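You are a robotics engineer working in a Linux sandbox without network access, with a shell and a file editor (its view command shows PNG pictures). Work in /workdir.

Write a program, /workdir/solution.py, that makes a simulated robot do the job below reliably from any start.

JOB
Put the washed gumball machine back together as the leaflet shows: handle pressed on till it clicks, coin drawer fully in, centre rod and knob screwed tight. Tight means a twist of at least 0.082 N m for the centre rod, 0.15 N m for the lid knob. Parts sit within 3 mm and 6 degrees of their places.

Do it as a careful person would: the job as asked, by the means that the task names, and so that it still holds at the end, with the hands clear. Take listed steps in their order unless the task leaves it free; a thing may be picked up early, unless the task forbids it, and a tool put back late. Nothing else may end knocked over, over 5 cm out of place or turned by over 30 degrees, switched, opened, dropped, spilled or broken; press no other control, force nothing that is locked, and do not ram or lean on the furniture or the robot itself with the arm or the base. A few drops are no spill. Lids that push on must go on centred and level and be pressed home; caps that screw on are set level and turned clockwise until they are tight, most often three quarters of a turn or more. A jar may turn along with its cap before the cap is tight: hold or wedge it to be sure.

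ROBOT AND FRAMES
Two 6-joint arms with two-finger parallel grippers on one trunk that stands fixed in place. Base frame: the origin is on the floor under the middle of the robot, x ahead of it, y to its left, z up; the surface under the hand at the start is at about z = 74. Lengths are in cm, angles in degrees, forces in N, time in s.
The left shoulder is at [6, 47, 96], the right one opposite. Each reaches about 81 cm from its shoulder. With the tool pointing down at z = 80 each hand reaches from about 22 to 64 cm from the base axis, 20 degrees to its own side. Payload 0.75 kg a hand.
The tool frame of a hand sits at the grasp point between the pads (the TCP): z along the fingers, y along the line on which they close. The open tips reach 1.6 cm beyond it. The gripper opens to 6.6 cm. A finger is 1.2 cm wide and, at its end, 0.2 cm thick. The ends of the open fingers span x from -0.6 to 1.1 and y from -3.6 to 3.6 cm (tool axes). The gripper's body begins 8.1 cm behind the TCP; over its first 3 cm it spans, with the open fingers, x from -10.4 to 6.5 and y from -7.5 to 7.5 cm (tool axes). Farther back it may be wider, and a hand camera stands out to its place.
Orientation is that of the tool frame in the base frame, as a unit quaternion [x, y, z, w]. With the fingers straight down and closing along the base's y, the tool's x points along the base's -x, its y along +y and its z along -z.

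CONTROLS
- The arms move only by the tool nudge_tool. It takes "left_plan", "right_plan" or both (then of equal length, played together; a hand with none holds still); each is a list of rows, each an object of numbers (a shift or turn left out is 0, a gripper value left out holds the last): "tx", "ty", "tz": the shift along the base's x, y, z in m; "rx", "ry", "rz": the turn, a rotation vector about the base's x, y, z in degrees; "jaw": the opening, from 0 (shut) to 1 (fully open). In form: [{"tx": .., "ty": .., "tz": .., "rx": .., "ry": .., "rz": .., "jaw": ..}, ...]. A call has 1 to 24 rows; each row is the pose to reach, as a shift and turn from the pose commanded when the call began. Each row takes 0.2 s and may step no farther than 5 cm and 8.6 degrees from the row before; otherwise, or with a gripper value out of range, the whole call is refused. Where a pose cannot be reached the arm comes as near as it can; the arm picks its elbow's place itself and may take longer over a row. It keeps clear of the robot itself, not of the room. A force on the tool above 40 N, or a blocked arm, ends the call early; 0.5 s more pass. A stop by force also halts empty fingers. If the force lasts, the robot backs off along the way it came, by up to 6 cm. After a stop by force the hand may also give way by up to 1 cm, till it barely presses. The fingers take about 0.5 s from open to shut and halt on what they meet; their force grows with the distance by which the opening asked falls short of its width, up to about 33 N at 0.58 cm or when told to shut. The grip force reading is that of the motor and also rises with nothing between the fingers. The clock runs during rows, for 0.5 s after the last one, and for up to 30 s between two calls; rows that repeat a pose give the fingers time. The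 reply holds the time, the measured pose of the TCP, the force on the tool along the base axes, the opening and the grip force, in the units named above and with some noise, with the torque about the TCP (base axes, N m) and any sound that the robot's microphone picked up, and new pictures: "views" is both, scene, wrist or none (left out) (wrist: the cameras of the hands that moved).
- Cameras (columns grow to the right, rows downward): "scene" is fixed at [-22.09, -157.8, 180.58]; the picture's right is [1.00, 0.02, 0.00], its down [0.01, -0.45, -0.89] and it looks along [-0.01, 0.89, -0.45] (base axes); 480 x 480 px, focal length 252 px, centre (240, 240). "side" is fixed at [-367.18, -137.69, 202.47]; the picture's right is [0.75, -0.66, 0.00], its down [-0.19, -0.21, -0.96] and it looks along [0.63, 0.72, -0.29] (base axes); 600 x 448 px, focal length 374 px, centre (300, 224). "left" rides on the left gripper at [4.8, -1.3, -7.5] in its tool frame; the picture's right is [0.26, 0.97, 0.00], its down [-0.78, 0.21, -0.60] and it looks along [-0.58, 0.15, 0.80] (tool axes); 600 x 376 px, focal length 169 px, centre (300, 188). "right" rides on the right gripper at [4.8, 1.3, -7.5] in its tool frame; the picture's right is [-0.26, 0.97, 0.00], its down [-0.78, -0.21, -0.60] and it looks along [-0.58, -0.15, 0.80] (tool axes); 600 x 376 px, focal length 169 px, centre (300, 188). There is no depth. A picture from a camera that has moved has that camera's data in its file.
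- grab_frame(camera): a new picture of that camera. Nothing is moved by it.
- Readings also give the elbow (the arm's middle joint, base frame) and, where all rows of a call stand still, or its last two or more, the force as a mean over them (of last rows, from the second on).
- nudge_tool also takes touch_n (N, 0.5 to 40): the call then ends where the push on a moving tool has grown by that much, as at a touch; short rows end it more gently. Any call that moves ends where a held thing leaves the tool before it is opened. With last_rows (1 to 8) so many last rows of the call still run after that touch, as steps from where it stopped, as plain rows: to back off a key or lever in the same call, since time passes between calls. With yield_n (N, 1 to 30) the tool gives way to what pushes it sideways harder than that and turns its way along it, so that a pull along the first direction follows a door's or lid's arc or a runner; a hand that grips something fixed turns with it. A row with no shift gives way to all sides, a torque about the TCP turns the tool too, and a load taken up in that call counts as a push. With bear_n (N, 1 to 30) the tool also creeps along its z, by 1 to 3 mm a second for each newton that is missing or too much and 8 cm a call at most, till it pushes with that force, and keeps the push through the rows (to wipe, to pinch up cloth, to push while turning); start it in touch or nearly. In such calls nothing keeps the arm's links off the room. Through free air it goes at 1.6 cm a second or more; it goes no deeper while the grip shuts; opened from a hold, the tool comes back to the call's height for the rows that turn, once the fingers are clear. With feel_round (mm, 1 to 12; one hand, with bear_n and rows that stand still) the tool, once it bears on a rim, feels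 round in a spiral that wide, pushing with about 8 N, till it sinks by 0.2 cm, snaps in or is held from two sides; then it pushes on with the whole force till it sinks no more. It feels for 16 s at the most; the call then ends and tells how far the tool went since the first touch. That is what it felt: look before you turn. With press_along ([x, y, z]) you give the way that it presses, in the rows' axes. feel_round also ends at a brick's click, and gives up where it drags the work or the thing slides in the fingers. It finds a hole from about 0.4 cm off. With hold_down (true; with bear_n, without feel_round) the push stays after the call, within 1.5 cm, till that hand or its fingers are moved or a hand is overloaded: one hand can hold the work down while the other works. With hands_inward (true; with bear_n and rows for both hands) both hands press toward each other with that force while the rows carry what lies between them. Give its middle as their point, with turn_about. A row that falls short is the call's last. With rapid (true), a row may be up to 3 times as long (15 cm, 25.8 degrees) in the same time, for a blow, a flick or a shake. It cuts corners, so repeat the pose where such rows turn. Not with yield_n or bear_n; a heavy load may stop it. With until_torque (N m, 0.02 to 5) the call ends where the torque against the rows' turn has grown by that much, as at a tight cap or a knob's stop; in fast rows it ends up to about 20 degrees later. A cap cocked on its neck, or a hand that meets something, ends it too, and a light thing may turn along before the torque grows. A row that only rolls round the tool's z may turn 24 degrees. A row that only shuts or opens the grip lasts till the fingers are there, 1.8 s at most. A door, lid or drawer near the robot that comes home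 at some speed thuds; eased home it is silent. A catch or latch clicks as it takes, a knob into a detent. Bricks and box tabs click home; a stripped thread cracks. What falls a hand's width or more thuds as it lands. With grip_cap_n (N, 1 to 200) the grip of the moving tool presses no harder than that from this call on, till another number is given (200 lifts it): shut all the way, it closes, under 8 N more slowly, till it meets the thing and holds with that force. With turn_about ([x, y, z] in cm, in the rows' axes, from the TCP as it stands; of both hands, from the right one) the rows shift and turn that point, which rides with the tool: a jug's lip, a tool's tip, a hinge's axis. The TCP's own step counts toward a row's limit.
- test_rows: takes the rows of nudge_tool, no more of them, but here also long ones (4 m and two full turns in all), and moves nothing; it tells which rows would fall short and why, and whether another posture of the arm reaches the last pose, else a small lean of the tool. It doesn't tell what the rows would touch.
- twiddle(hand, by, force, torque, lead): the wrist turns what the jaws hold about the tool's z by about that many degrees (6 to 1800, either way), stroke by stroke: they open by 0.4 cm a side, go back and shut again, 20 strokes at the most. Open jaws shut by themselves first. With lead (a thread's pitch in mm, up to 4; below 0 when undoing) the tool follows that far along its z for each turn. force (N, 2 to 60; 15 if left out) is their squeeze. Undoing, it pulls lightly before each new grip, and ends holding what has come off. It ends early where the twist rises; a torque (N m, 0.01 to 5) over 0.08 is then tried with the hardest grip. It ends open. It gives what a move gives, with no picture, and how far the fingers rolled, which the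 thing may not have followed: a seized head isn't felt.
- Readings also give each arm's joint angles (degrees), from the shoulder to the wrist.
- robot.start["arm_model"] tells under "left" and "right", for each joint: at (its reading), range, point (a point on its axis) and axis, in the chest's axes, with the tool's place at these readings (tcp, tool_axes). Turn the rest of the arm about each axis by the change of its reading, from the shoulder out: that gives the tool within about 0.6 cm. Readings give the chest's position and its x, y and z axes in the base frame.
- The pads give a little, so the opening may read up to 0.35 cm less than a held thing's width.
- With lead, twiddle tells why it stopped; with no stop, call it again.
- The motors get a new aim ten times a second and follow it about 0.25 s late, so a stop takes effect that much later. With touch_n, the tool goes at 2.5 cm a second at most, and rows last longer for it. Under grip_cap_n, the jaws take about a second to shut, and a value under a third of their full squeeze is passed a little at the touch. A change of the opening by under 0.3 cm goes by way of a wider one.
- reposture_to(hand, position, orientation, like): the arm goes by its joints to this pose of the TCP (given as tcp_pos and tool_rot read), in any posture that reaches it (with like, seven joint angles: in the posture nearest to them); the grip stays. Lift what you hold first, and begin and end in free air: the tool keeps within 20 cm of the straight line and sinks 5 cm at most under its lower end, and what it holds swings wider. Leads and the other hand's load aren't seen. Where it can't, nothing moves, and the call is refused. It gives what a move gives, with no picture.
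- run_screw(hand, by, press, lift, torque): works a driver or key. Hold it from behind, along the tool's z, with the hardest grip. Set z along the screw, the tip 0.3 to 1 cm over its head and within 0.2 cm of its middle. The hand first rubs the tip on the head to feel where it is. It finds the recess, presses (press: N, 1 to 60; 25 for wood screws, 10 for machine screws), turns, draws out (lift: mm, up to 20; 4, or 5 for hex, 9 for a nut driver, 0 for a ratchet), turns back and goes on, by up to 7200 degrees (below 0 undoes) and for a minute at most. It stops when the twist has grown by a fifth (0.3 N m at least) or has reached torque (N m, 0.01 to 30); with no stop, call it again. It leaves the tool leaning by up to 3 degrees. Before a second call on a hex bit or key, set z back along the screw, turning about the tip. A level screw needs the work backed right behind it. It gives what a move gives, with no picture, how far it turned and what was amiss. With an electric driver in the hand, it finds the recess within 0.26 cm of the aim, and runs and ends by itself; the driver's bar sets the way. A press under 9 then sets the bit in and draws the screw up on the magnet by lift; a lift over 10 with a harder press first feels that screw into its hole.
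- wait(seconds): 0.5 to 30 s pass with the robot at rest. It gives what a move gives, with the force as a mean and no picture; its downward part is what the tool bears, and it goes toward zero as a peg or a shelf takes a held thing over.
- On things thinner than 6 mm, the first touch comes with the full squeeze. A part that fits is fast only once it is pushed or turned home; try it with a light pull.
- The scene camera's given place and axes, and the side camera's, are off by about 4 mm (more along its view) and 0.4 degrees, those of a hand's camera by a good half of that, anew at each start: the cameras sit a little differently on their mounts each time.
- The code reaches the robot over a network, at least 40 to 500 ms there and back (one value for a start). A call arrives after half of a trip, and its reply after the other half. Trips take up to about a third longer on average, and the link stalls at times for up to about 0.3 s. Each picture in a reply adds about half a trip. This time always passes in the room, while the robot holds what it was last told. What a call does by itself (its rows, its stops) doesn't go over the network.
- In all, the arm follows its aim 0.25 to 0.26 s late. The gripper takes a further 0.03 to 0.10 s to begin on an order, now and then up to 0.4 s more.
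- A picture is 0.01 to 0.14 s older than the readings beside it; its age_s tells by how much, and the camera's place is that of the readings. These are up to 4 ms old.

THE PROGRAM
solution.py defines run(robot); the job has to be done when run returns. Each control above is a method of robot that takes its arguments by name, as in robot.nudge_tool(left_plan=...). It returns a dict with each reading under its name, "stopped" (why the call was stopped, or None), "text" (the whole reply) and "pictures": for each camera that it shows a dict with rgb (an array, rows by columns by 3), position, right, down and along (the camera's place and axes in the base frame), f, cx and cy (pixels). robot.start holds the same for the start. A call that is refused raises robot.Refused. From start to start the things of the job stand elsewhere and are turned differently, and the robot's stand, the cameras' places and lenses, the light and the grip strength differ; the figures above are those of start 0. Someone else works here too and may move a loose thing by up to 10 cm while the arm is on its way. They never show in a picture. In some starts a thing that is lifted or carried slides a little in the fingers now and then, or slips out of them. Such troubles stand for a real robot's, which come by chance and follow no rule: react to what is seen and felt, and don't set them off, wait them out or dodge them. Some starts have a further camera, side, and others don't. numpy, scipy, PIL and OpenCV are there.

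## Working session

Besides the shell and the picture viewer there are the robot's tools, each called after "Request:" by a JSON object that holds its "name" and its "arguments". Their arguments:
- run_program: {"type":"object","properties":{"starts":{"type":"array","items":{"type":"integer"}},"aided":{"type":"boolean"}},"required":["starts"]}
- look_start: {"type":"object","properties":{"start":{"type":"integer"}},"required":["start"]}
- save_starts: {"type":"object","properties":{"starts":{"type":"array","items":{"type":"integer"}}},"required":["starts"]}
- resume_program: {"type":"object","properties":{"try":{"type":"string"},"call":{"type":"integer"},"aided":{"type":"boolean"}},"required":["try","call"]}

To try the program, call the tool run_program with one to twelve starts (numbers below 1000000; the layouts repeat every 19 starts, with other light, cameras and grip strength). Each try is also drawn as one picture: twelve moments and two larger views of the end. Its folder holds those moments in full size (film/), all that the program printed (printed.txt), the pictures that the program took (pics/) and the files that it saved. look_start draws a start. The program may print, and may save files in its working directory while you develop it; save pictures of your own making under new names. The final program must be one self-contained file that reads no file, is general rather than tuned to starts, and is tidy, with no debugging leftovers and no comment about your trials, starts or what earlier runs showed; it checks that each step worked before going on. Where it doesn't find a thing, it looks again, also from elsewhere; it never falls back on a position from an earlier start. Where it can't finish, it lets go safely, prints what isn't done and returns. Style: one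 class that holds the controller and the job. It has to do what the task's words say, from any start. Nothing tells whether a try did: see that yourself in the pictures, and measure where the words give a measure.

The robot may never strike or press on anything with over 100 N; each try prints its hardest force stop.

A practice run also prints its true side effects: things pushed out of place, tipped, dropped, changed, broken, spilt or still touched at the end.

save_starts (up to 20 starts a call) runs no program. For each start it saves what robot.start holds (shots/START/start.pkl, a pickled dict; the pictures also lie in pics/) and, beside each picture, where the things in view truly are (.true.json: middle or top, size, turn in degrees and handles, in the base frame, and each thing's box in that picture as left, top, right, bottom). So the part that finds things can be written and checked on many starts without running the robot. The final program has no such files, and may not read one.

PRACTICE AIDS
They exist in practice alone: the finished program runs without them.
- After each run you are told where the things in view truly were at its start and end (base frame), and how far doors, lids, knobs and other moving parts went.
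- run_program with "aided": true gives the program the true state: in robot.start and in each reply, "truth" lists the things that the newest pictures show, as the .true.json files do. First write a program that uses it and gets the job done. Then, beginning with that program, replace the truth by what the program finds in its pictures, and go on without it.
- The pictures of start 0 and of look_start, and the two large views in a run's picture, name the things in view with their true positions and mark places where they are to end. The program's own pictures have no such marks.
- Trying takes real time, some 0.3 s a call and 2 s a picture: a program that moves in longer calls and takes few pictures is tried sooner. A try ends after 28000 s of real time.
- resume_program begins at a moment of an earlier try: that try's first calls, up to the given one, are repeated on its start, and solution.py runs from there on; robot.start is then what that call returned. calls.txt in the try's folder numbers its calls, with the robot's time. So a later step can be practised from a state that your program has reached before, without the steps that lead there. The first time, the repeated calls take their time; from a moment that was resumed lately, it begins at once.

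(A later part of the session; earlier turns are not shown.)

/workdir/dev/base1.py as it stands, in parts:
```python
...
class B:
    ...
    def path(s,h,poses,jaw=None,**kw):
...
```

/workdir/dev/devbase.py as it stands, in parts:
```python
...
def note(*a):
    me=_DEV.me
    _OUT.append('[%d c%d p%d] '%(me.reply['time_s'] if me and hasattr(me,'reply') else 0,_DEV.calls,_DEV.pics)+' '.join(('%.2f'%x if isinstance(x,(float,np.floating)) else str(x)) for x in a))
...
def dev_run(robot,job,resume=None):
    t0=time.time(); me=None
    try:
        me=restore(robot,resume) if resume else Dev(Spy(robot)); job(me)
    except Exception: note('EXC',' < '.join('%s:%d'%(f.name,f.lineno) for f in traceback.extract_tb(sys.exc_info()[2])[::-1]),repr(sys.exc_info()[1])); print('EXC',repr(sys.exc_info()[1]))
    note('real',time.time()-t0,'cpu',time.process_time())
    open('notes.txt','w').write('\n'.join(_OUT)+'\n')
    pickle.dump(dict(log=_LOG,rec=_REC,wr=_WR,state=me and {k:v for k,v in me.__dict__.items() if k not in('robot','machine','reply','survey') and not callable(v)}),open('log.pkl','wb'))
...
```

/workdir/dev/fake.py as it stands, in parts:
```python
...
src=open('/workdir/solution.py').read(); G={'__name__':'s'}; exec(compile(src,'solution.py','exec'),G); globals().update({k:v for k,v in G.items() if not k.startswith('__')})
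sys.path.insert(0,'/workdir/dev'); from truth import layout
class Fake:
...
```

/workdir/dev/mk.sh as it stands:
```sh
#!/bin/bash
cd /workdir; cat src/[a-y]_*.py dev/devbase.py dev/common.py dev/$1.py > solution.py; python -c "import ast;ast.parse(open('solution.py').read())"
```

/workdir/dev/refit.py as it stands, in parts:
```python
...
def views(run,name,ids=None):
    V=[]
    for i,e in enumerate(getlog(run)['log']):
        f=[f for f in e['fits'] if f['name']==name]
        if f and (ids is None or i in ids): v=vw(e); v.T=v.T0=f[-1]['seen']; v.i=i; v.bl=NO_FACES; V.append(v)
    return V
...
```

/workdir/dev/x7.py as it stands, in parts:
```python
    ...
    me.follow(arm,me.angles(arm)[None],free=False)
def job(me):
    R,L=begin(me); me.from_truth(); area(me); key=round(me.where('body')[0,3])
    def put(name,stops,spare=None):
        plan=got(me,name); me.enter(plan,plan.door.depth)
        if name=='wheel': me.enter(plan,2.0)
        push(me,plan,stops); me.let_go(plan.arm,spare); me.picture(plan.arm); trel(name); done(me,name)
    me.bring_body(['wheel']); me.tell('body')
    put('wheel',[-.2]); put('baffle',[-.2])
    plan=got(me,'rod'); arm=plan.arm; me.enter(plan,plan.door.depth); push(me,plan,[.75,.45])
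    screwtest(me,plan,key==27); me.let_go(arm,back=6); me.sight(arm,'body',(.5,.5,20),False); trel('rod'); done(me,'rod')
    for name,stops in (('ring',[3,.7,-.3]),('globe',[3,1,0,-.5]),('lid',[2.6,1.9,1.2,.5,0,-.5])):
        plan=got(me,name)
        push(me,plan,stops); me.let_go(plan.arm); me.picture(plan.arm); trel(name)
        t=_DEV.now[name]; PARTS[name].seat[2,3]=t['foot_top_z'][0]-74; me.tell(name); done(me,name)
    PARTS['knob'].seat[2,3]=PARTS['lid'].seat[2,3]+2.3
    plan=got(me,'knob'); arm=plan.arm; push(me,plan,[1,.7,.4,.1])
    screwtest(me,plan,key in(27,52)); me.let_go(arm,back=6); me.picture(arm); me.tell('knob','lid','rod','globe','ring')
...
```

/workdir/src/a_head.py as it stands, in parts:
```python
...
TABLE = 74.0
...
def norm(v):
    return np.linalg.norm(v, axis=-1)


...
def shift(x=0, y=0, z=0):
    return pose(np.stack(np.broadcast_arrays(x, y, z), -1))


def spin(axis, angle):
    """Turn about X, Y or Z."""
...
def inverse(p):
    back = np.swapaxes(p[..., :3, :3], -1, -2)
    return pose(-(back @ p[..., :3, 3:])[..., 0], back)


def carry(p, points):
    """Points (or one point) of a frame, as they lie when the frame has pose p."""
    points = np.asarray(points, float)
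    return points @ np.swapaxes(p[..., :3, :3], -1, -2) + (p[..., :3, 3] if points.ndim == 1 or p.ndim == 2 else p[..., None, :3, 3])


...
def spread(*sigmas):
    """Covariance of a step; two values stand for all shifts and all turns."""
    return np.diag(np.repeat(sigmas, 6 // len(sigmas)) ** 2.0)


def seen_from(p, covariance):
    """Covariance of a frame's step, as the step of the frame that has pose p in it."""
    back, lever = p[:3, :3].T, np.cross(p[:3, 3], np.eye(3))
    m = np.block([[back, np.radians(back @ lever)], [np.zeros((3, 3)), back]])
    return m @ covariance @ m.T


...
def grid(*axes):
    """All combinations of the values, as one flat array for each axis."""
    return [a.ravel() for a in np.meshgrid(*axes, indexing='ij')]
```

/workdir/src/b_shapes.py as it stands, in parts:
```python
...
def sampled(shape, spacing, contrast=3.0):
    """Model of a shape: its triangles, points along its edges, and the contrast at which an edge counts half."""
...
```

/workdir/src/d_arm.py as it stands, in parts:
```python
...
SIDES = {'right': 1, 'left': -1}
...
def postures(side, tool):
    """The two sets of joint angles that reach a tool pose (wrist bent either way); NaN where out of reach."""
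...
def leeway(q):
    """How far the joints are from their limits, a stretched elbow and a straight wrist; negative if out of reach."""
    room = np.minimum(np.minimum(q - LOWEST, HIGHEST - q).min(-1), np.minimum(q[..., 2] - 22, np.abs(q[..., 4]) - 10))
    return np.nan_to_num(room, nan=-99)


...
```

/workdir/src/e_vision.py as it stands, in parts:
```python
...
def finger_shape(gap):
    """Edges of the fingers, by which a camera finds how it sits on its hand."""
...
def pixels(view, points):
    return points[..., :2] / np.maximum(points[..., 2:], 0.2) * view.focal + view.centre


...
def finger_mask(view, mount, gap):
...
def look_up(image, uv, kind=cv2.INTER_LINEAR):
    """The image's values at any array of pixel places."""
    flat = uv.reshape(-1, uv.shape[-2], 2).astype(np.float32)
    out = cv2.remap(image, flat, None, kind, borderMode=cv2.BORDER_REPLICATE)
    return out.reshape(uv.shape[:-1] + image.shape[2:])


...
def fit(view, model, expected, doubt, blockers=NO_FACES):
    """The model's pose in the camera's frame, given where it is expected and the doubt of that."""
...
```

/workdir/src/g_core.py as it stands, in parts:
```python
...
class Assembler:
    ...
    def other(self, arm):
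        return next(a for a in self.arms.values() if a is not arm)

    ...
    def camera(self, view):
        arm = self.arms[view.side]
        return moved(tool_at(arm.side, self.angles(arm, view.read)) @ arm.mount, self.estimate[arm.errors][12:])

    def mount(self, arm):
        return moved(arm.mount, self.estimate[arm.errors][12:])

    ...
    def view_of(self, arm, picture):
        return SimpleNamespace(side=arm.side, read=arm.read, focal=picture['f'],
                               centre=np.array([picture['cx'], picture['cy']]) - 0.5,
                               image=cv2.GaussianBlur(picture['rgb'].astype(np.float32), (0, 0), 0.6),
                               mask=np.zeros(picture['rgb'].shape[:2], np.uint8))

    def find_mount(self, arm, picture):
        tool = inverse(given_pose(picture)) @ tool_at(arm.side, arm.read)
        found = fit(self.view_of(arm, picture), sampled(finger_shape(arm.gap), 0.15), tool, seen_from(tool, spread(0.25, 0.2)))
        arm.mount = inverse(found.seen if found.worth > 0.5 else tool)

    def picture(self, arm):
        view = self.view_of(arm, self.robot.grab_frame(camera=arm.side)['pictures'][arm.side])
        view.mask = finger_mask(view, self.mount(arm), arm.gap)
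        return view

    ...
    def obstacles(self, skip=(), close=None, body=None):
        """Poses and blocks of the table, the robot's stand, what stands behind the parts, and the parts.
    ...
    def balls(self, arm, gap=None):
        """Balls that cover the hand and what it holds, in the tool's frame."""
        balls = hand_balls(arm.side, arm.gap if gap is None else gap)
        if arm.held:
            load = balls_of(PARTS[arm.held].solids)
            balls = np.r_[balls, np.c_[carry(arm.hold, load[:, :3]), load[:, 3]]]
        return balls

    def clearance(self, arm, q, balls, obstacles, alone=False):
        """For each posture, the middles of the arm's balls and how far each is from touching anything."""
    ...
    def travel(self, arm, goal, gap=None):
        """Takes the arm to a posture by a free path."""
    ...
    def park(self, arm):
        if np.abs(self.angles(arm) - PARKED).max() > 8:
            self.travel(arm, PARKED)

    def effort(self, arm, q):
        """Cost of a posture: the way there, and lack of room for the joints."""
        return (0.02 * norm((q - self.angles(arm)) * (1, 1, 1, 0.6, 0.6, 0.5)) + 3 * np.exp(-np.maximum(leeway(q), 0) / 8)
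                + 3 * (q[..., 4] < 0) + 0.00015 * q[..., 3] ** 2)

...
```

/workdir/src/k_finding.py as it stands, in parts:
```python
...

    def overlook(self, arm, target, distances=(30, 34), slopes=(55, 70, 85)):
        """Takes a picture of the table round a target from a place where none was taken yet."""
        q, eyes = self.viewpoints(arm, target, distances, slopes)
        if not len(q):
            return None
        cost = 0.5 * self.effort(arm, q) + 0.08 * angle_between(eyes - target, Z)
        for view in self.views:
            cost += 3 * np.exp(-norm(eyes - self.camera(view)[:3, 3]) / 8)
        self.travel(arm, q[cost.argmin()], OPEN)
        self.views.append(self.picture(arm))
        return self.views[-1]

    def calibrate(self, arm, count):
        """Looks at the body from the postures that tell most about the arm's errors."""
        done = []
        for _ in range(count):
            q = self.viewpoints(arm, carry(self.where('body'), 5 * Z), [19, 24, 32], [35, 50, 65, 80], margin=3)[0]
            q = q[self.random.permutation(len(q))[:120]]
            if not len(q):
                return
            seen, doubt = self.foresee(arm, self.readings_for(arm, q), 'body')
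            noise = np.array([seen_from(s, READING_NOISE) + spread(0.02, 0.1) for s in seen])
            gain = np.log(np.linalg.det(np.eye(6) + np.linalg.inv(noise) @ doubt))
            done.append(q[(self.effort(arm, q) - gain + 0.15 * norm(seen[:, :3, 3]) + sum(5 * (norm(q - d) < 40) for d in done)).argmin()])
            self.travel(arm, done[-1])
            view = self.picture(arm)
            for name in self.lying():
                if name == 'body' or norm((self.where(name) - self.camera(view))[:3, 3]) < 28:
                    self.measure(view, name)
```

View /tmp/a.png

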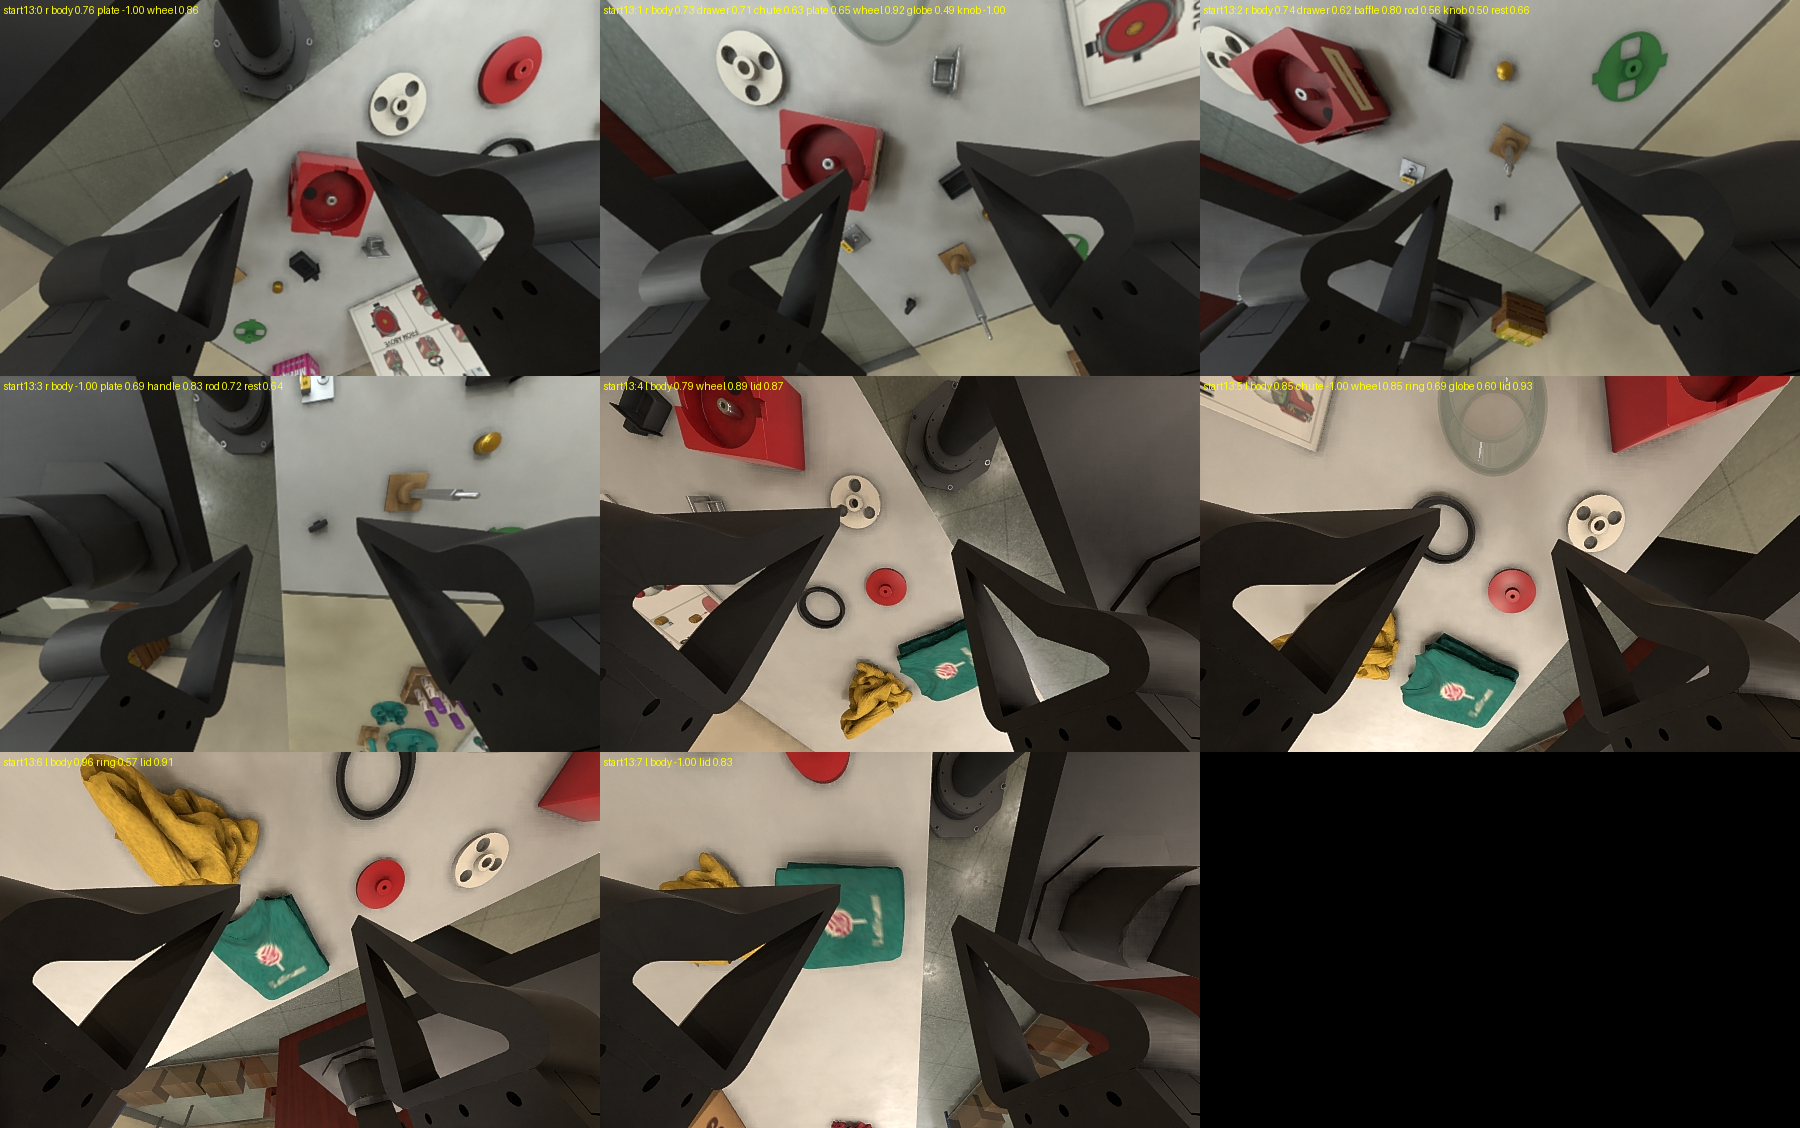

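```bash
cd /workdir; export OMP_NUM_THREADS=1; python - <<'E'
import sys; sys.path.insert(0,'/workdir/dev'); from sub import *
cut('src/k_finding.py',"    def overlook","    def calibrate",'''    def overlook(self, arm, places):
        """Takes a picture from above, from where it adds most to what was seen of these places on the table."""
        self.park(self.other(arm))
        x, y, z, azimuth, roll, lean = self.random.uniform((20, -55, 20, 0, 0, 0), (68, 55, 34, 360, 360, 40), (6000, 6)).T
        tools = shift(x, y, TABLE + z) @ spin(Z, azimuth) @ spin(Y, 180 + lean) @ spin(Z, roll)
        q = postures(arm.side, tools)[0]
        tools, q = tools[leeway(q) > 6], q[leeway(q) > 6]
        need = np.exp(-1.2 * sum((clearness(view, self.camera(view), places) for view in self.views), np.zeros(len(places))))
        gain = clearness(arm.lens, tools @ self.mount(arm), places) @ need
        cost = 0.25 * self.effort(arm, q) - 4 * np.log(gain + 1e-3)
        cost[self.clearance(arm, q, self.balls(arm, 0), self.obstacles())[1].min(1) < 4] = np.inf
        self.travel(arm, q[cost.argmin()], 0)
        self.views.append(self.picture(arm))

''')
sub('src/g_core.py',"""        found = fit(self.view_of(arm, picture), sampled(finger_shape(arm.gap), 0.15), tool, seen_from(tool, spread(0.25, 0.2)))
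        arm.mount = inverse(found.seen if found.worth > 0.5 else tool)
""","""        arm.lens = self.view_of(arm, picture)
        found = fit(arm.lens, sampled(finger_shape(arm.gap), 0.15), tool, seen_from(tool, spread(0.25, 0.2)))
        arm.mount = inverse(found.seen if found.worth > 0.5 else tool)
        arm.lens.mask = finger_mask(arm.lens, arm.mount, 0)
""")
open('src/e_vision.py','a').write('''

def clearness(view, camera, places):
    """How well a camera with this pose would show each place: from 0 (hidden, far or at a slant) to 1."""
    points = carry(inverse(camera), places)
    free = (look_up(view.mask, pixels(view, points), cv2.INTER_NEAREST) == 0) & (points[..., 2] > 5)
    return free * np.clip((58 - norm(points)) / 28, 0, 1) * (camera[..., 2:3, 3] - TABLE) / norm(points)
''')
open('dev/x9.py','w').write('''
def job(me):
    for arm in me.arms.values():
        x,y=grid(np.arange(20,80,4.),-SIDES[arm.side]*np.arange(-6,62,4.))
        for _ in range(6):
            me.overlook(arm,np.c_[x,y,0*x+TABLE]); note(arm.side,me.camera(me.views[-1])[:3,3])
def run(robot): dev_run(robot,job)
''')
E
dev/mk.sh x9; timeout 300 python dev/fake.py 4 2>&1 | tail; grep -v 'fit ' /tmp/notes.txt | head -40 | cut -c1-200
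```

```text
[5 c5 p1] right [ 35.51 -26.89 104.02]
[7 c7 p2] right [ 51.16 -31.53 102.39]
[9 c9 p3] right [ 37.59 -16.05 106.13]
[14 c11 p4] right [ 53.81 -13.75 103.98]
[22 c14 p5] right [ 48.06 -60.17 101.1 ]
[25 c16 p6] right [ 50.05 -17.79 104.09]
[36 c20 p7] left [ 43.66  40.86 104.69]
[38 c22 p8] left [ 46.35  39.82 103.77]
[40 c24 p9] left [ 43.41  21.85 105.14]
[43 c26 p10] left [ 38.86  50.5  103.47]
[46 c28 p11] left [ 54.45  18.41 103.36]
[50 c30 p12] left [ 51.9   53.41 106.73]
[50 c30 p12] real 2.95 cpu 3.53
```

Request:
{"name": "run_program", "arguments": {"starts": [19,20,21,22,23,24,25,26,27,28], "aided": true}}

```text
start 19: the program ran to its end; ended at 75 s after 31 calls; force stops 0; side effects: none; picture: runs/026_start19/film.png
truly, at the start (base frame, cm): gumball machine body middle [43.9, -4.8, 78.5], turned -8.0 degrees; coin drawer middle [36.2, -29.2, 75.3], turned -167.0 degrees; gumball chute middle [62.3, 0.1, 75.7], turned 102.0 degrees; coin plate middle [45.8, -16.7, 74.8], turned -74.0 degrees; dispensing wheel middle [36.5, 14.1, 75.0], turned -152.0 degrees; baffle plate middle [61.0, -30.3, 74.7], turned 98.0 degrees; globe ring middle [58.9, 29.9, 74.8], turned 136.0 degrees; gumball globe middle [55.9, 14.1, 79.0], turned 1.0 degrees; globe lid middle [37.7, 40.3, 75.1], turned 162.0 degrees; turning handle middle [62.7, -18.0, 75.2], turned 129.0 degrees; centre rod middle [47.3, -26.9, 81.9], turned -68.0 degrees; lid knob middle [53.7, -7.2, 74.9], turned 40.0 degrees; rod rest middle [47.3, -26.9, 75.5], turned -68.0 degrees
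truly, at the end (base frame, cm): gumball machine body middle [43.9, -4.8, 78.5], turned -8.0 degrees; coin drawer middle [36.2, -29.2, 75.3], turned -167.0 degrees; gumball chute middle [62.3, 0.1, 75.7], turned 102.0 degrees; coin plate middle [45.8, -16.7, 74.8], turned -74.0 degrees; dispensing wheel middle [36.5, 14.1, 75.0], turned -152.0 degrees; baffle plate middle [61.0, -30.3, 74.7], turned 98.0 degrees; globe ring middle [58.9, 29.9, 74.8], turned 136.0 degrees; gumball globe middle [55.9, 14.1, 79.0], turned 1.0 degrees; globe lid middle [37.7, 40.3, 75.1], turned 162.0 degrees; turning handle middle [62.7, -18.0, 75.2], turned 129.0 degrees; centre rod middle [47.3, -26.9, 81.9], turned -68.0 degrees; lid knob middle [53.7, -7.2, 74.9], turned 40.0 degrees

start 20: the program ran to its end; ended at 83 s after 35 calls; force stops 0; side effects: none; picture: runs/026_start20/film.png
truly, at the start (base frame, cm): gumball machine body middle [40.5, 5.6, 78.5], turned -139.0 degrees; coin drawer middle [43.8, -11.2, 75.3], turned -169.0 degrees; gumball chute middle [55.4, 6.7, 75.7], turned 26.0 degrees; coin plate middle [29.6, -19.0, 74.8], turned 173.0 degrees; dispensing wheel middle [30.7, 28.6, 75.0], turned 9.0 degrees; baffle plate middle [52.1, -28.1, 74.7], turned 128.0 degrees; globe ring middle [59.6, 44.6, 74.8], turned -105.0 degrees; gumball globe middle [60.3, 19.7, 79.0], turned -74.0 degrees; globe lid middle [44.7, 28.4, 75.1], turned -75.0 degrees; turning handle middle [36.1, -14.9, 75.2], turned 62.0 degrees; centre rod middle [62.7, -7.6, 81.9], turned -98.0 degrees; lid knob middle [35.2, -34.6, 74.9], turned 117.0 degrees; rod rest middle [62.7, -7.6, 75.5], turned -98.0 degrees
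truly, at the end (base frame, cm): gumball machine body middle [40.5, 5.6, 78.5], turned -139.0 degrees; coin drawer middle [43.8, -11.2, 75.3], turned -169.0 degrees; gumball chute middle [55.4, 6.7, 75.7], turned 26.0 degrees; coin plate middle [29.6, -19.0, 74.8], turned 173.0 degrees; dispensing wheel middle [30.7, 28.6, 75.0], turned 9.0 degrees; baffle plate middle [52.1, -28.1, 74.7], turned 128.0 degrees; globe ring middle [59.6, 44.6, 74.8], turned -105.0 degrees; gumball globe middle [60.3, 19.7, 79.0], turned -74.0 degrees; globe lid middle [44.7, 28.4, 75.1], turned -75.0 degrees; turning handle middle [36.1, -14.9, 75.2], turned 62.0 degrees; centre rod middle [62.7, -7.6, 81.9], turned -98.0 degrees; lid knob middle [35.2, -34.6, 74.9], turned 117.0 degrees; leaflet middle [85.1, 11.3, 87.3], turned -89.0 degrees; rod rest middle [62.7, -7.6, 75.5], turned -98.0 degrees

start 21: the program ran to its end; ended at 73 s after 30 calls; force stops 0; side effects: none; picture: runs/026_start21/film.png
truly, at the start (base frame, cm): gumball machine body middle [52.5, -7.6, 78.5], turned 176.0 degrees; coin drawer middle [34.9, -23.4, 75.3], turned -155.0 degrees; gumball chute middle [42.8, 4.5, 75.7], turned 168.0 degrees; coin plate middle [51.6, -34.2, 74.8], turned -101.0 degrees; dispensing wheel middle [38.4, 18.4, 75.0], turned -48.0 degrees; baffle plate middle [65.7, -37.3, 74.7], turned -76.0 degrees; globe ring middle [70.0, 36.7, 74.8], turned -174.0 degrees; gumball globe middle [57.0, 18.3, 79.0], turned 69.0 degrees; globe lid middle [47.9, 40.5, 75.1], turned 68.0 degrees; turning handle middle [44.8, 9.3, 75.2], turned -10.0 degrees; centre rod middle [53.4, -20.3, 81.9], turned -102.0 degrees; lid knob middle [37.5, -5.5, 74.9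], turned -42.0 degrees; rod rest middle [53.4, -20.3, 75.5], turned -102.0 degrees
truly, at the end (base frame, cm): gumball machine body middle [52.5, -7.6, 78.5], turned 176.0 degrees; coin drawer middle [34.9, -23.4, 75.3], turned -155.0 degrees; gumball chute middle [42.8, 4.5, 75.7], turned 168.0 degrees; coin plate middle [51.6, -34.2, 74.8], turned -101.0 degrees; dispensing wheel middle [38.4, 18.4, 75.0], turned -48.0 degrees; baffle plate middle [65.7, -37.3, 74.7], turned -76.0 degrees; globe ring middle [70.0, 36.7, 74.8], turned -174.0 degrees; gumball globe middle [57.0, 18.3, 79.0], turned 69.0 degrees; globe lid middle [47.9, 40.5, 75.1], turned 68.0 degrees; turning handle middle [44.8, 9.3, 75.2], turned -10.0 degrees; centre rod middle [53.4, -20.3, 81.9], turned -102.0 degrees; lid knob middle [37.5, -5.5, 74.9], turned -42.0 degrees; leaflet middle [90.1, 2.6, 87.3], turned -106.0 degrees

start 22: the program ran to its end; ended at 71 s after 32 calls; force stops 0; side effects: none; picture: runs/026_start22/film.png
truly, at the start (base frame, cm): gumball machine body middle [58.3, -2.9, 78.5], turned 112.0 degrees; coin drawer middle [28.8, -11.1, 75.3], turned -115.0 degrees; gumball chute middle [45.0, 11.5, 75.7], turned -28.0 degrees; coin plate middle [28.5, 6.0, 74.8], turned 90.0 degrees; dispensing wheel middle [33.1, 16.6, 75.0], turned 86.0 degrees; baffle plate middle [49.2, -32.0, 74.7], turned 53.0 degrees; globe ring middle [60.1, 39.3, 74.8], turned 108.0 degrees; gumball globe middle [58.5, 16.1, 79.0], turned 136.0 degrees; globe lid middle [35.2, 34.7, 75.1], turned -46.0 degrees; turning handle middle [37.1, -13.6, 75.2], turned -69.0 degrees; centre rod middle [47.2, -18.8, 81.9], turned -100.0 degrees; lid knob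 middle [34.3, -26.8, 74.9], turned -132.0 degrees; rod rest middle [47.2, -18.8, 75.5], turned -100.0 degrees
truly, at the end (base frame, cm): gumball machine body middle [58.3, -2.9, 78.5], turned 112.0 degrees; coin drawer middle [28.8, -11.1, 75.3], turned -115.0 degrees; gumball chute middle [45.0, 11.5, 75.7], turned -28.0 degrees; coin plate middle [28.5, 6.0, 74.8], turned 90.0 degrees; dispensing wheel middle [33.1, 16.6, 75.0], turned 86.0 degrees; baffle plate middle [49.2, -32.0, 74.7], turned 53.0 degrees; globe ring middle [60.1, 39.3, 74.8], turned 108.0 degrees; gumball globe middle [58.5, 16.1, 79.0], turned 136.0 degrees; globe lid middle [35.2, 34.7, 75.1], turned -46.0 degrees; turning handle middle [37.1, -13.6, 75.2], turned -69.0 degrees; centre rod middle [47.2, -18.8, 81.9], turned -100.0 degrees; lid knob middle [34.3, -26.8, 74.9], turned -132.0 degrees; yellow t-shirt middle [61.2, 68.8, 77.3]; folded teal t-shirt middle [37.1, 69.0, 77.1], turned -89.0 degrees; folded teal t-shirt middle [37.0, 68.2, 75.0], turned -91.0 degrees; leaflet middle [83.8, 6.1, 87.3], turned -82.0 degrees

start 23: the program ran to its end; ended at 62 s after 28 calls; force stops 0; side effects: none; picture: runs/026_start23/film.png
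truly, at the start (base frame, cm): gumball machine body middle [27.2, 0.5, 78.5], turned -161.0 degrees; coin drawer middle [33.1, 16.5, 75.3], turned 70.0 degrees; gumball chute middle [44.2, 41.3, 75.7], turned 118.0 degrees; coin plate middle [34.4, -26.1, 74.8], turned 55.0 degrees; dispensing wheel middle [38.9, 55.2, 75.0], turned -83.0 degrees; baffle plate middle [52.8, -27.8, 74.7], turned 163.0 degrees; globe ring middle [65.7, 36.8, 74.8], turned -76.0 degrees; gumball globe middle [48.2, 23.5, 79.0], turned 57.0 degrees; globe lid middle [30.5, 38.3, 75.1], turned -163.0 degrees; turning handle middle [42.7, 2.9, 75.2], turned 167.0 degrees; centre rod middle [40.3, -16.9, 81.9], turned -69.0 degrees; lid knob middle [47.6, -16.9, 74.9], turned -110.0 degrees; rod rest middle [40.3, -16.9, 75.5], turned -69.0 degrees
truly, at the end (base frame, cm): gumball machine body middle [27.2, 0.5, 78.5], turned -161.0 degrees; coin drawer middle [33.1, 16.5, 75.3], turned 70.0 degrees; coin plate middle [34.4, -26.1, 74.8], turned 55.0 degrees; dispensing wheel middle [38.9, 55.2, 75.0], turned -83.0 degrees; baffle plate middle [52.8, -27.8, 74.7], turned 163.0 degrees; globe ring middle [65.7, 36.8, 74.8], turned -76.0 degrees; gumball globe middle [48.2, 23.5, 79.0], turned 57.0 degrees; globe lid middle [30.5, 38.3, 75.1], turned -163.0 degrees; turning handle middle [42.7, 2.9, 75.2], turned 167.0 degrees; centre rod middle [40.3, -16.9, 81.9], turned -69.0 degrees; lid knob middle [47.6, -16.9, 74.9], turned -110.0 degrees; leaflet middle [78.4, 6.2, 87.3], turned -86.0 degrees

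start 24: the program ran to its end; ended at 80 s after 31 calls; force stops 0; side effects: none; picture: runs/026_start24/film.png
truly, at the start (base frame, cm): gumball machine body middle [45.8, -15.0, 78.5], turned -55.0 degrees; coin drawer middle [40.5, -33.9, 75.3], turned -99.0 degrees; gumball chute middle [60.4, 17.6, 75.7], turned 134.0 degrees; coin plate middle [33.2, -20.6, 74.8], turned 99.0 degrees; dispensing wheel middle [42.2, 6.4, 75.0], turned -4.0 degrees; baffle plate middle [69.2, -45.0, 74.7], turned 177.0 degrees; globe ring middle [51.3, 34.2, 74.8], turned 179.0 degrees; gumball globe middle [57.5, 5.9, 79.0], turned 173.0 degrees; globe lid middle [36.5, 20.6, 75.1], turned -120.0 degrees; turning handle middle [39.0, -43.4, 75.2], turned -104.0 degrees; centre rod middle [66.4, -22.1, 81.9], turned -74.0 degrees; lid knob middle [52.5, -48.3, 74.9], turned 160.0 degrees
truly, at the end (base frame, cm): gumball machine body middle [45.8, -15.0, 78.5], turned -55.0 degrees; coin drawer middle [40.5, -33.9, 75.3], turned -99.0 degrees; gumball chute middle [60.4, 17.6, 75.7], turned 134.0 degrees; coin plate middle [33.2, -20.6, 74.8], turned 99.0 degrees; dispensing wheel middle [42.2, 6.4, 75.0], turned -4.0 degrees; baffle plate middle [69.2, -45.0, 74.7], turned 177.0 degrees; globe ring middle [51.3, 34.2, 74.8], turned 179.0 degrees; gumball globe middle [57.5, 5.9, 79.0], turned 173.0 degrees; globe lid middle [36.5, 20.6, 75.1], turned -120.0 degrees; turning handle middle [39.0, -43.4, 75.2], turned -104.0 degrees; centre rod middle [66.4, -22.1, 81.9], turned -74.0 degrees; lid knob middle [52.5, -48.3, 74.9], turned 160.0 degrees

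start 25: the program ran to its end; ended at 81 s after 31 calls; force stops 0; side effects: none; picture: runs/026_start25/film.png
truly, at the start (base frame, cm): gumball machine body middle [47.1, -11.0, 78.5], turned -65.0 degrees; coin drawer middle [69.5, -30.7, 75.3], turned -117.0 degrees; gumball chute middle [34.0, -12.7, 75.7], turned -85.0 degrees; coin plate middle [60.4, -19.3, 74.8], turned -10.0 degrees; dispensing wheel middle [38.8, 7.0, 75.0], turned -7.0 degrees; baffle plate middle [43.2, -42.2, 74.7], turned 164.0 degrees; globe ring middle [55.4, 32.0, 74.8], turned -165.0 degrees; gumball globe middle [61.3, 13.0, 79.0], turned 155.0 degrees; globe lid middle [36.9, 26.1, 75.1], turned -109.0 degrees; turning handle middle [46.7, -28.3, 75.2], turned -150.0 degrees; centre rod middle [55.3, -28.4, 81.9], turned -77.0 degrees; lid knob middle [38.0, -25.4, 74.9], turned 124.0 degrees; rod rest middle [55.3, -28.4, 75.5], turned -77.0 degrees
truly, at the end (base frame, cm): gumball machine body middle [47.1, -11.0, 78.5], turned -65.0 degrees; coin drawer middle [69.5, -30.7, 75.3], turned -117.0 degrees; gumball chute middle [34.0, -12.7, 75.7], turned -85.0 degrees; coin plate middle [60.4, -19.3, 74.8], turned -10.0 degrees; dispensing wheel middle [38.8, 7.0, 75.0], turned -7.0 degrees; baffle plate middle [43.2, -42.2, 74.7], turned 164.0 degrees; globe ring middle [55.4, 32.0, 74.8], turned -165.0 degrees; gumball globe middle [61.3, 13.0, 79.0], turned 155.0 degrees; globe lid middle [36.9, 26.1, 75.1], turned -109.0 degrees; turning handle middle [46.7, -28.3, 75.2], turned -150.0 degrees; centre rod middle [55.3, -28.4, 81.9], turned -77.0 degrees; lid knob middle [38.0, -25.4, 74.9], turned 124.0 degrees; folded teal t-shirt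 middle [42.1, 54.0, 77.1], turned -89.0 degrees; folded teal t-shirt middle [42.0, 53.2, 75.0], turned -91.0 degrees; yellow t-shirt middle [66.2, 53.7, 77.3]

start 26: the program ran to its end; ended at 81 s after 32 calls; force stops 0; side effects: none; picture: runs/026_start26/film.png
truly, at the start (base frame, cm): gumball machine body middle [64.7, -9.7, 78.5], turned 76.0 degrees; coin drawer middle [41.4, -18.8, 75.3], turned -89.0 degrees; gumball chute middle [46.7, -4.0, 75.7], turned 61.0 degrees; coin plate middle [38.2, 0.0, 74.8], turned 108.0 degrees; dispensing wheel middle [35.1, 15.4, 75.0], turned -178.0 degrees; baffle plate middle [69.3, -38.7, 74.7], turned 28.0 degrees; globe ring middle [61.9, 29.8, 74.8], turned -124.0 degrees; gumball globe middle [57.3, 9.2, 79.0], turned -166.0 degrees; globe lid middle [40.3, 31.4, 75.1], turned -34.0 degrees; turning handle middle [33.7, -19.0, 75.2], turned 156.0 degrees; centre rod middle [61.5, -22.5, 81.9], turned -75.0 degrees; lid knob middle [53.6, -16.3, 74.9], turned 85.0 degrees; rod rest middle [61.5, -22.5, 75.5], turned -75.0 degrees
truly, at the end (base frame, cm): gumball machine body middle [64.7, -9.7, 78.5], turned 76.0 degrees; coin drawer middle [41.4, -18.8, 75.3], turned -89.0 degrees; gumball chute middle [46.7, -4.0, 75.7], turned 61.0 degrees; coin plate middle [38.2, 0.0, 74.8], turned 108.0 degrees; dispensing wheel middle [35.1, 15.4, 75.0], turned -178.0 degrees; baffle plate middle [69.3, -38.7, 74.7], turned 28.0 degrees; globe ring middle [61.9, 29.8, 74.8], turned -124.0 degrees; gumball globe middle [57.3, 9.2, 79.0], turned -166.0 degrees; globe lid middle [40.3, 31.4, 75.1], turned -34.0 degrees; turning handle middle [33.7, -19.0, 75.2], turned 156.0 degrees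; centre rod middle [61.5, -22.5, 81.9], turned -75.0 degrees; lid knob middle [53.6, -16.3, 74.9], turned 85.0 degrees; folded teal t-shirt middle [42.1, 59.0, 77.1], turned -89.0 degrees; folded teal t-shirt middle [42.0, 58.2, 75.0], turned -91.0 degrees

start 27: the program ran to its end; ended at 72 s after 30 calls; force stops 0; side effects: none; picture: runs/026_start27/film.png
truly, at the start (base frame, cm): gumball machine body middle [52.4, -10.8, 78.5], turned -97.0 degrees; coin drawer middle [63.4, -29.6, 75.3], turned -69.0 degrees; gumball chute middle [37.6, 11.0, 75.7], turned -22.0 degrees; coin plate middle [38.3, -7.7, 74.8], turned 154.0 degrees; dispensing wheel middle [52.5, 10.5, 75.0], turned -81.0 degrees; baffle plate middle [57.5, -42.8, 74.7], turned 176.0 degrees; globe ring middle [59.5, 31.5, 74.8], turned -114.0 degrees; gumball globe middle [74.1, 12.0, 79.0], turned 180.0 degrees; globe lid middle [45.4, 23.0, 75.1], turned -82.0 degrees; turning handle middle [52.2, -31.2, 75.2], turned -173.0 degrees; centre rod middle [74.6, -20.3, 81.9], turned -68.0 degrees; lid knob middle [40.8, -44.7, 74.9], turned 115.0 degrees
truly, at the end (base frame, cm): gumball machine body middle [52.4, -10.8, 78.5], turned -97.0 degrees; coin drawer middle [63.4, -29.6, 75.3], turned -69.0 degrees; gumball chute middle [37.6, 11.0, 75.7], turned -22.0 degrees; coin plate middle [38.3, -7.7, 74.8], turned 154.0 degrees; dispensing wheel middle [52.5, 10.5, 75.0], turned -81.0 degrees; baffle plate middle [57.5, -42.8, 74.7], turned 176.0 degrees; globe ring middle [59.5, 31.5, 74.8], turned -114.0 degrees; gumball globe middle [74.1, 12.0, 79.0], turned 180.0 degrees; globe lid middle [45.4, 23.0, 75.1], turned -82.0 degrees; turning handle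 middle [52.2, -31.2, 75.2], turned -173.0 degrees; centre rod middle [74.6, -20.3, 81.9], turned -68.0 degrees; lid knob middle [40.8, -44.7, 74.9], turned 115.0 degrees; folded teal t-shirt middle [47.1, 59.0, 77.1], turned -89.0 degrees; folded teal t-shirt middle [47.0, 58.2, 75.0], turned -91.0 degrees

start 28: the program ran to its end; ended at 72 s after 32 calls; force stops 0; side effects: none; picture: runs/026_start28/film.png
truly, at the start (base frame, cm): gumball machine body middle [51.8, -14.8, 78.5], turned 20.0 degrees; coin drawer middle [30.9, -14.7, 75.3], turned 174.0 degrees; gumball chute middle [36.0, 2.1, 75.7], turned -116.0 degrees; coin plate middle [39.4, -49.0, 74.8], turned -129.0 degrees; dispensing wheel middle [29.0, 13.2, 75.0], turned -31.0 degrees; baffle plate middle [27.5, -39.3, 74.7], turned 106.0 degrees; globe ring middle [57.0, 18.4, 74.8], turned -18.0 degrees; gumball globe middle [58.8, 0.9, 79.0], turned 92.0 degrees; globe lid middle [36.7, 27.5, 75.1], turned -97.0 degrees; turning handle middle [27.3, -0.1, 75.2], turned 73.0 degrees; centre rod middle [37.9, -22.3, 81.9], turned -85.0 degrees; lid knob middle [51.4, -34.1, 74.9], turned 64.0 degrees; rod rest middle [37.9, -22.3, 75.5], turned -85.0 degrees
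truly, at the end (base frame, cm): gumball machine body middle [51.8, -14.8, 78.5], turned 20.0 degrees; coin drawer middle [30.9, -14.7, 75.3], turned 174.0 degrees; gumball chute middle [36.0, 2.1, 75.7], turned -116.0 degrees; coin plate middle [39.4, -49.0, 74.8], turned -129.0 degrees; dispensing wheel middle [29.0, 13.2, 75.0], turned -31.0 degrees; baffle plate middle [27.5, -39.3, 74.7], turned 106.0 degrees; globe ring middle [57.0, 18.4, 74.8], turned -18.0 degrees; gumball globe middle [58.8, 0.9, 79.0], turned 92.0 degrees; globe lid middle [36.7, 27.5, 75.1], turned -97.0 degrees; turning handle middle [27.3, -0.1, 75.2], turned 73.0 degrees; centre rod middle [37.9, -22.3, 81.9], turned -85.0 degrees; lid knob middle [51.4, -34.1, 74.9], turned 64.0 degrees; yellow t-shirt middle [56.2, 53.7, 77.3]; folded teal t-shirt middle [32.1, 54.0, 77.1], turned -89.0 degrees; folded teal t-shirt middle [32.0, 53.2, 75.0], turned -91.0 degrees; leaflet middle [80.3, -12.0, 87.3], turned -89.0 degrees
```

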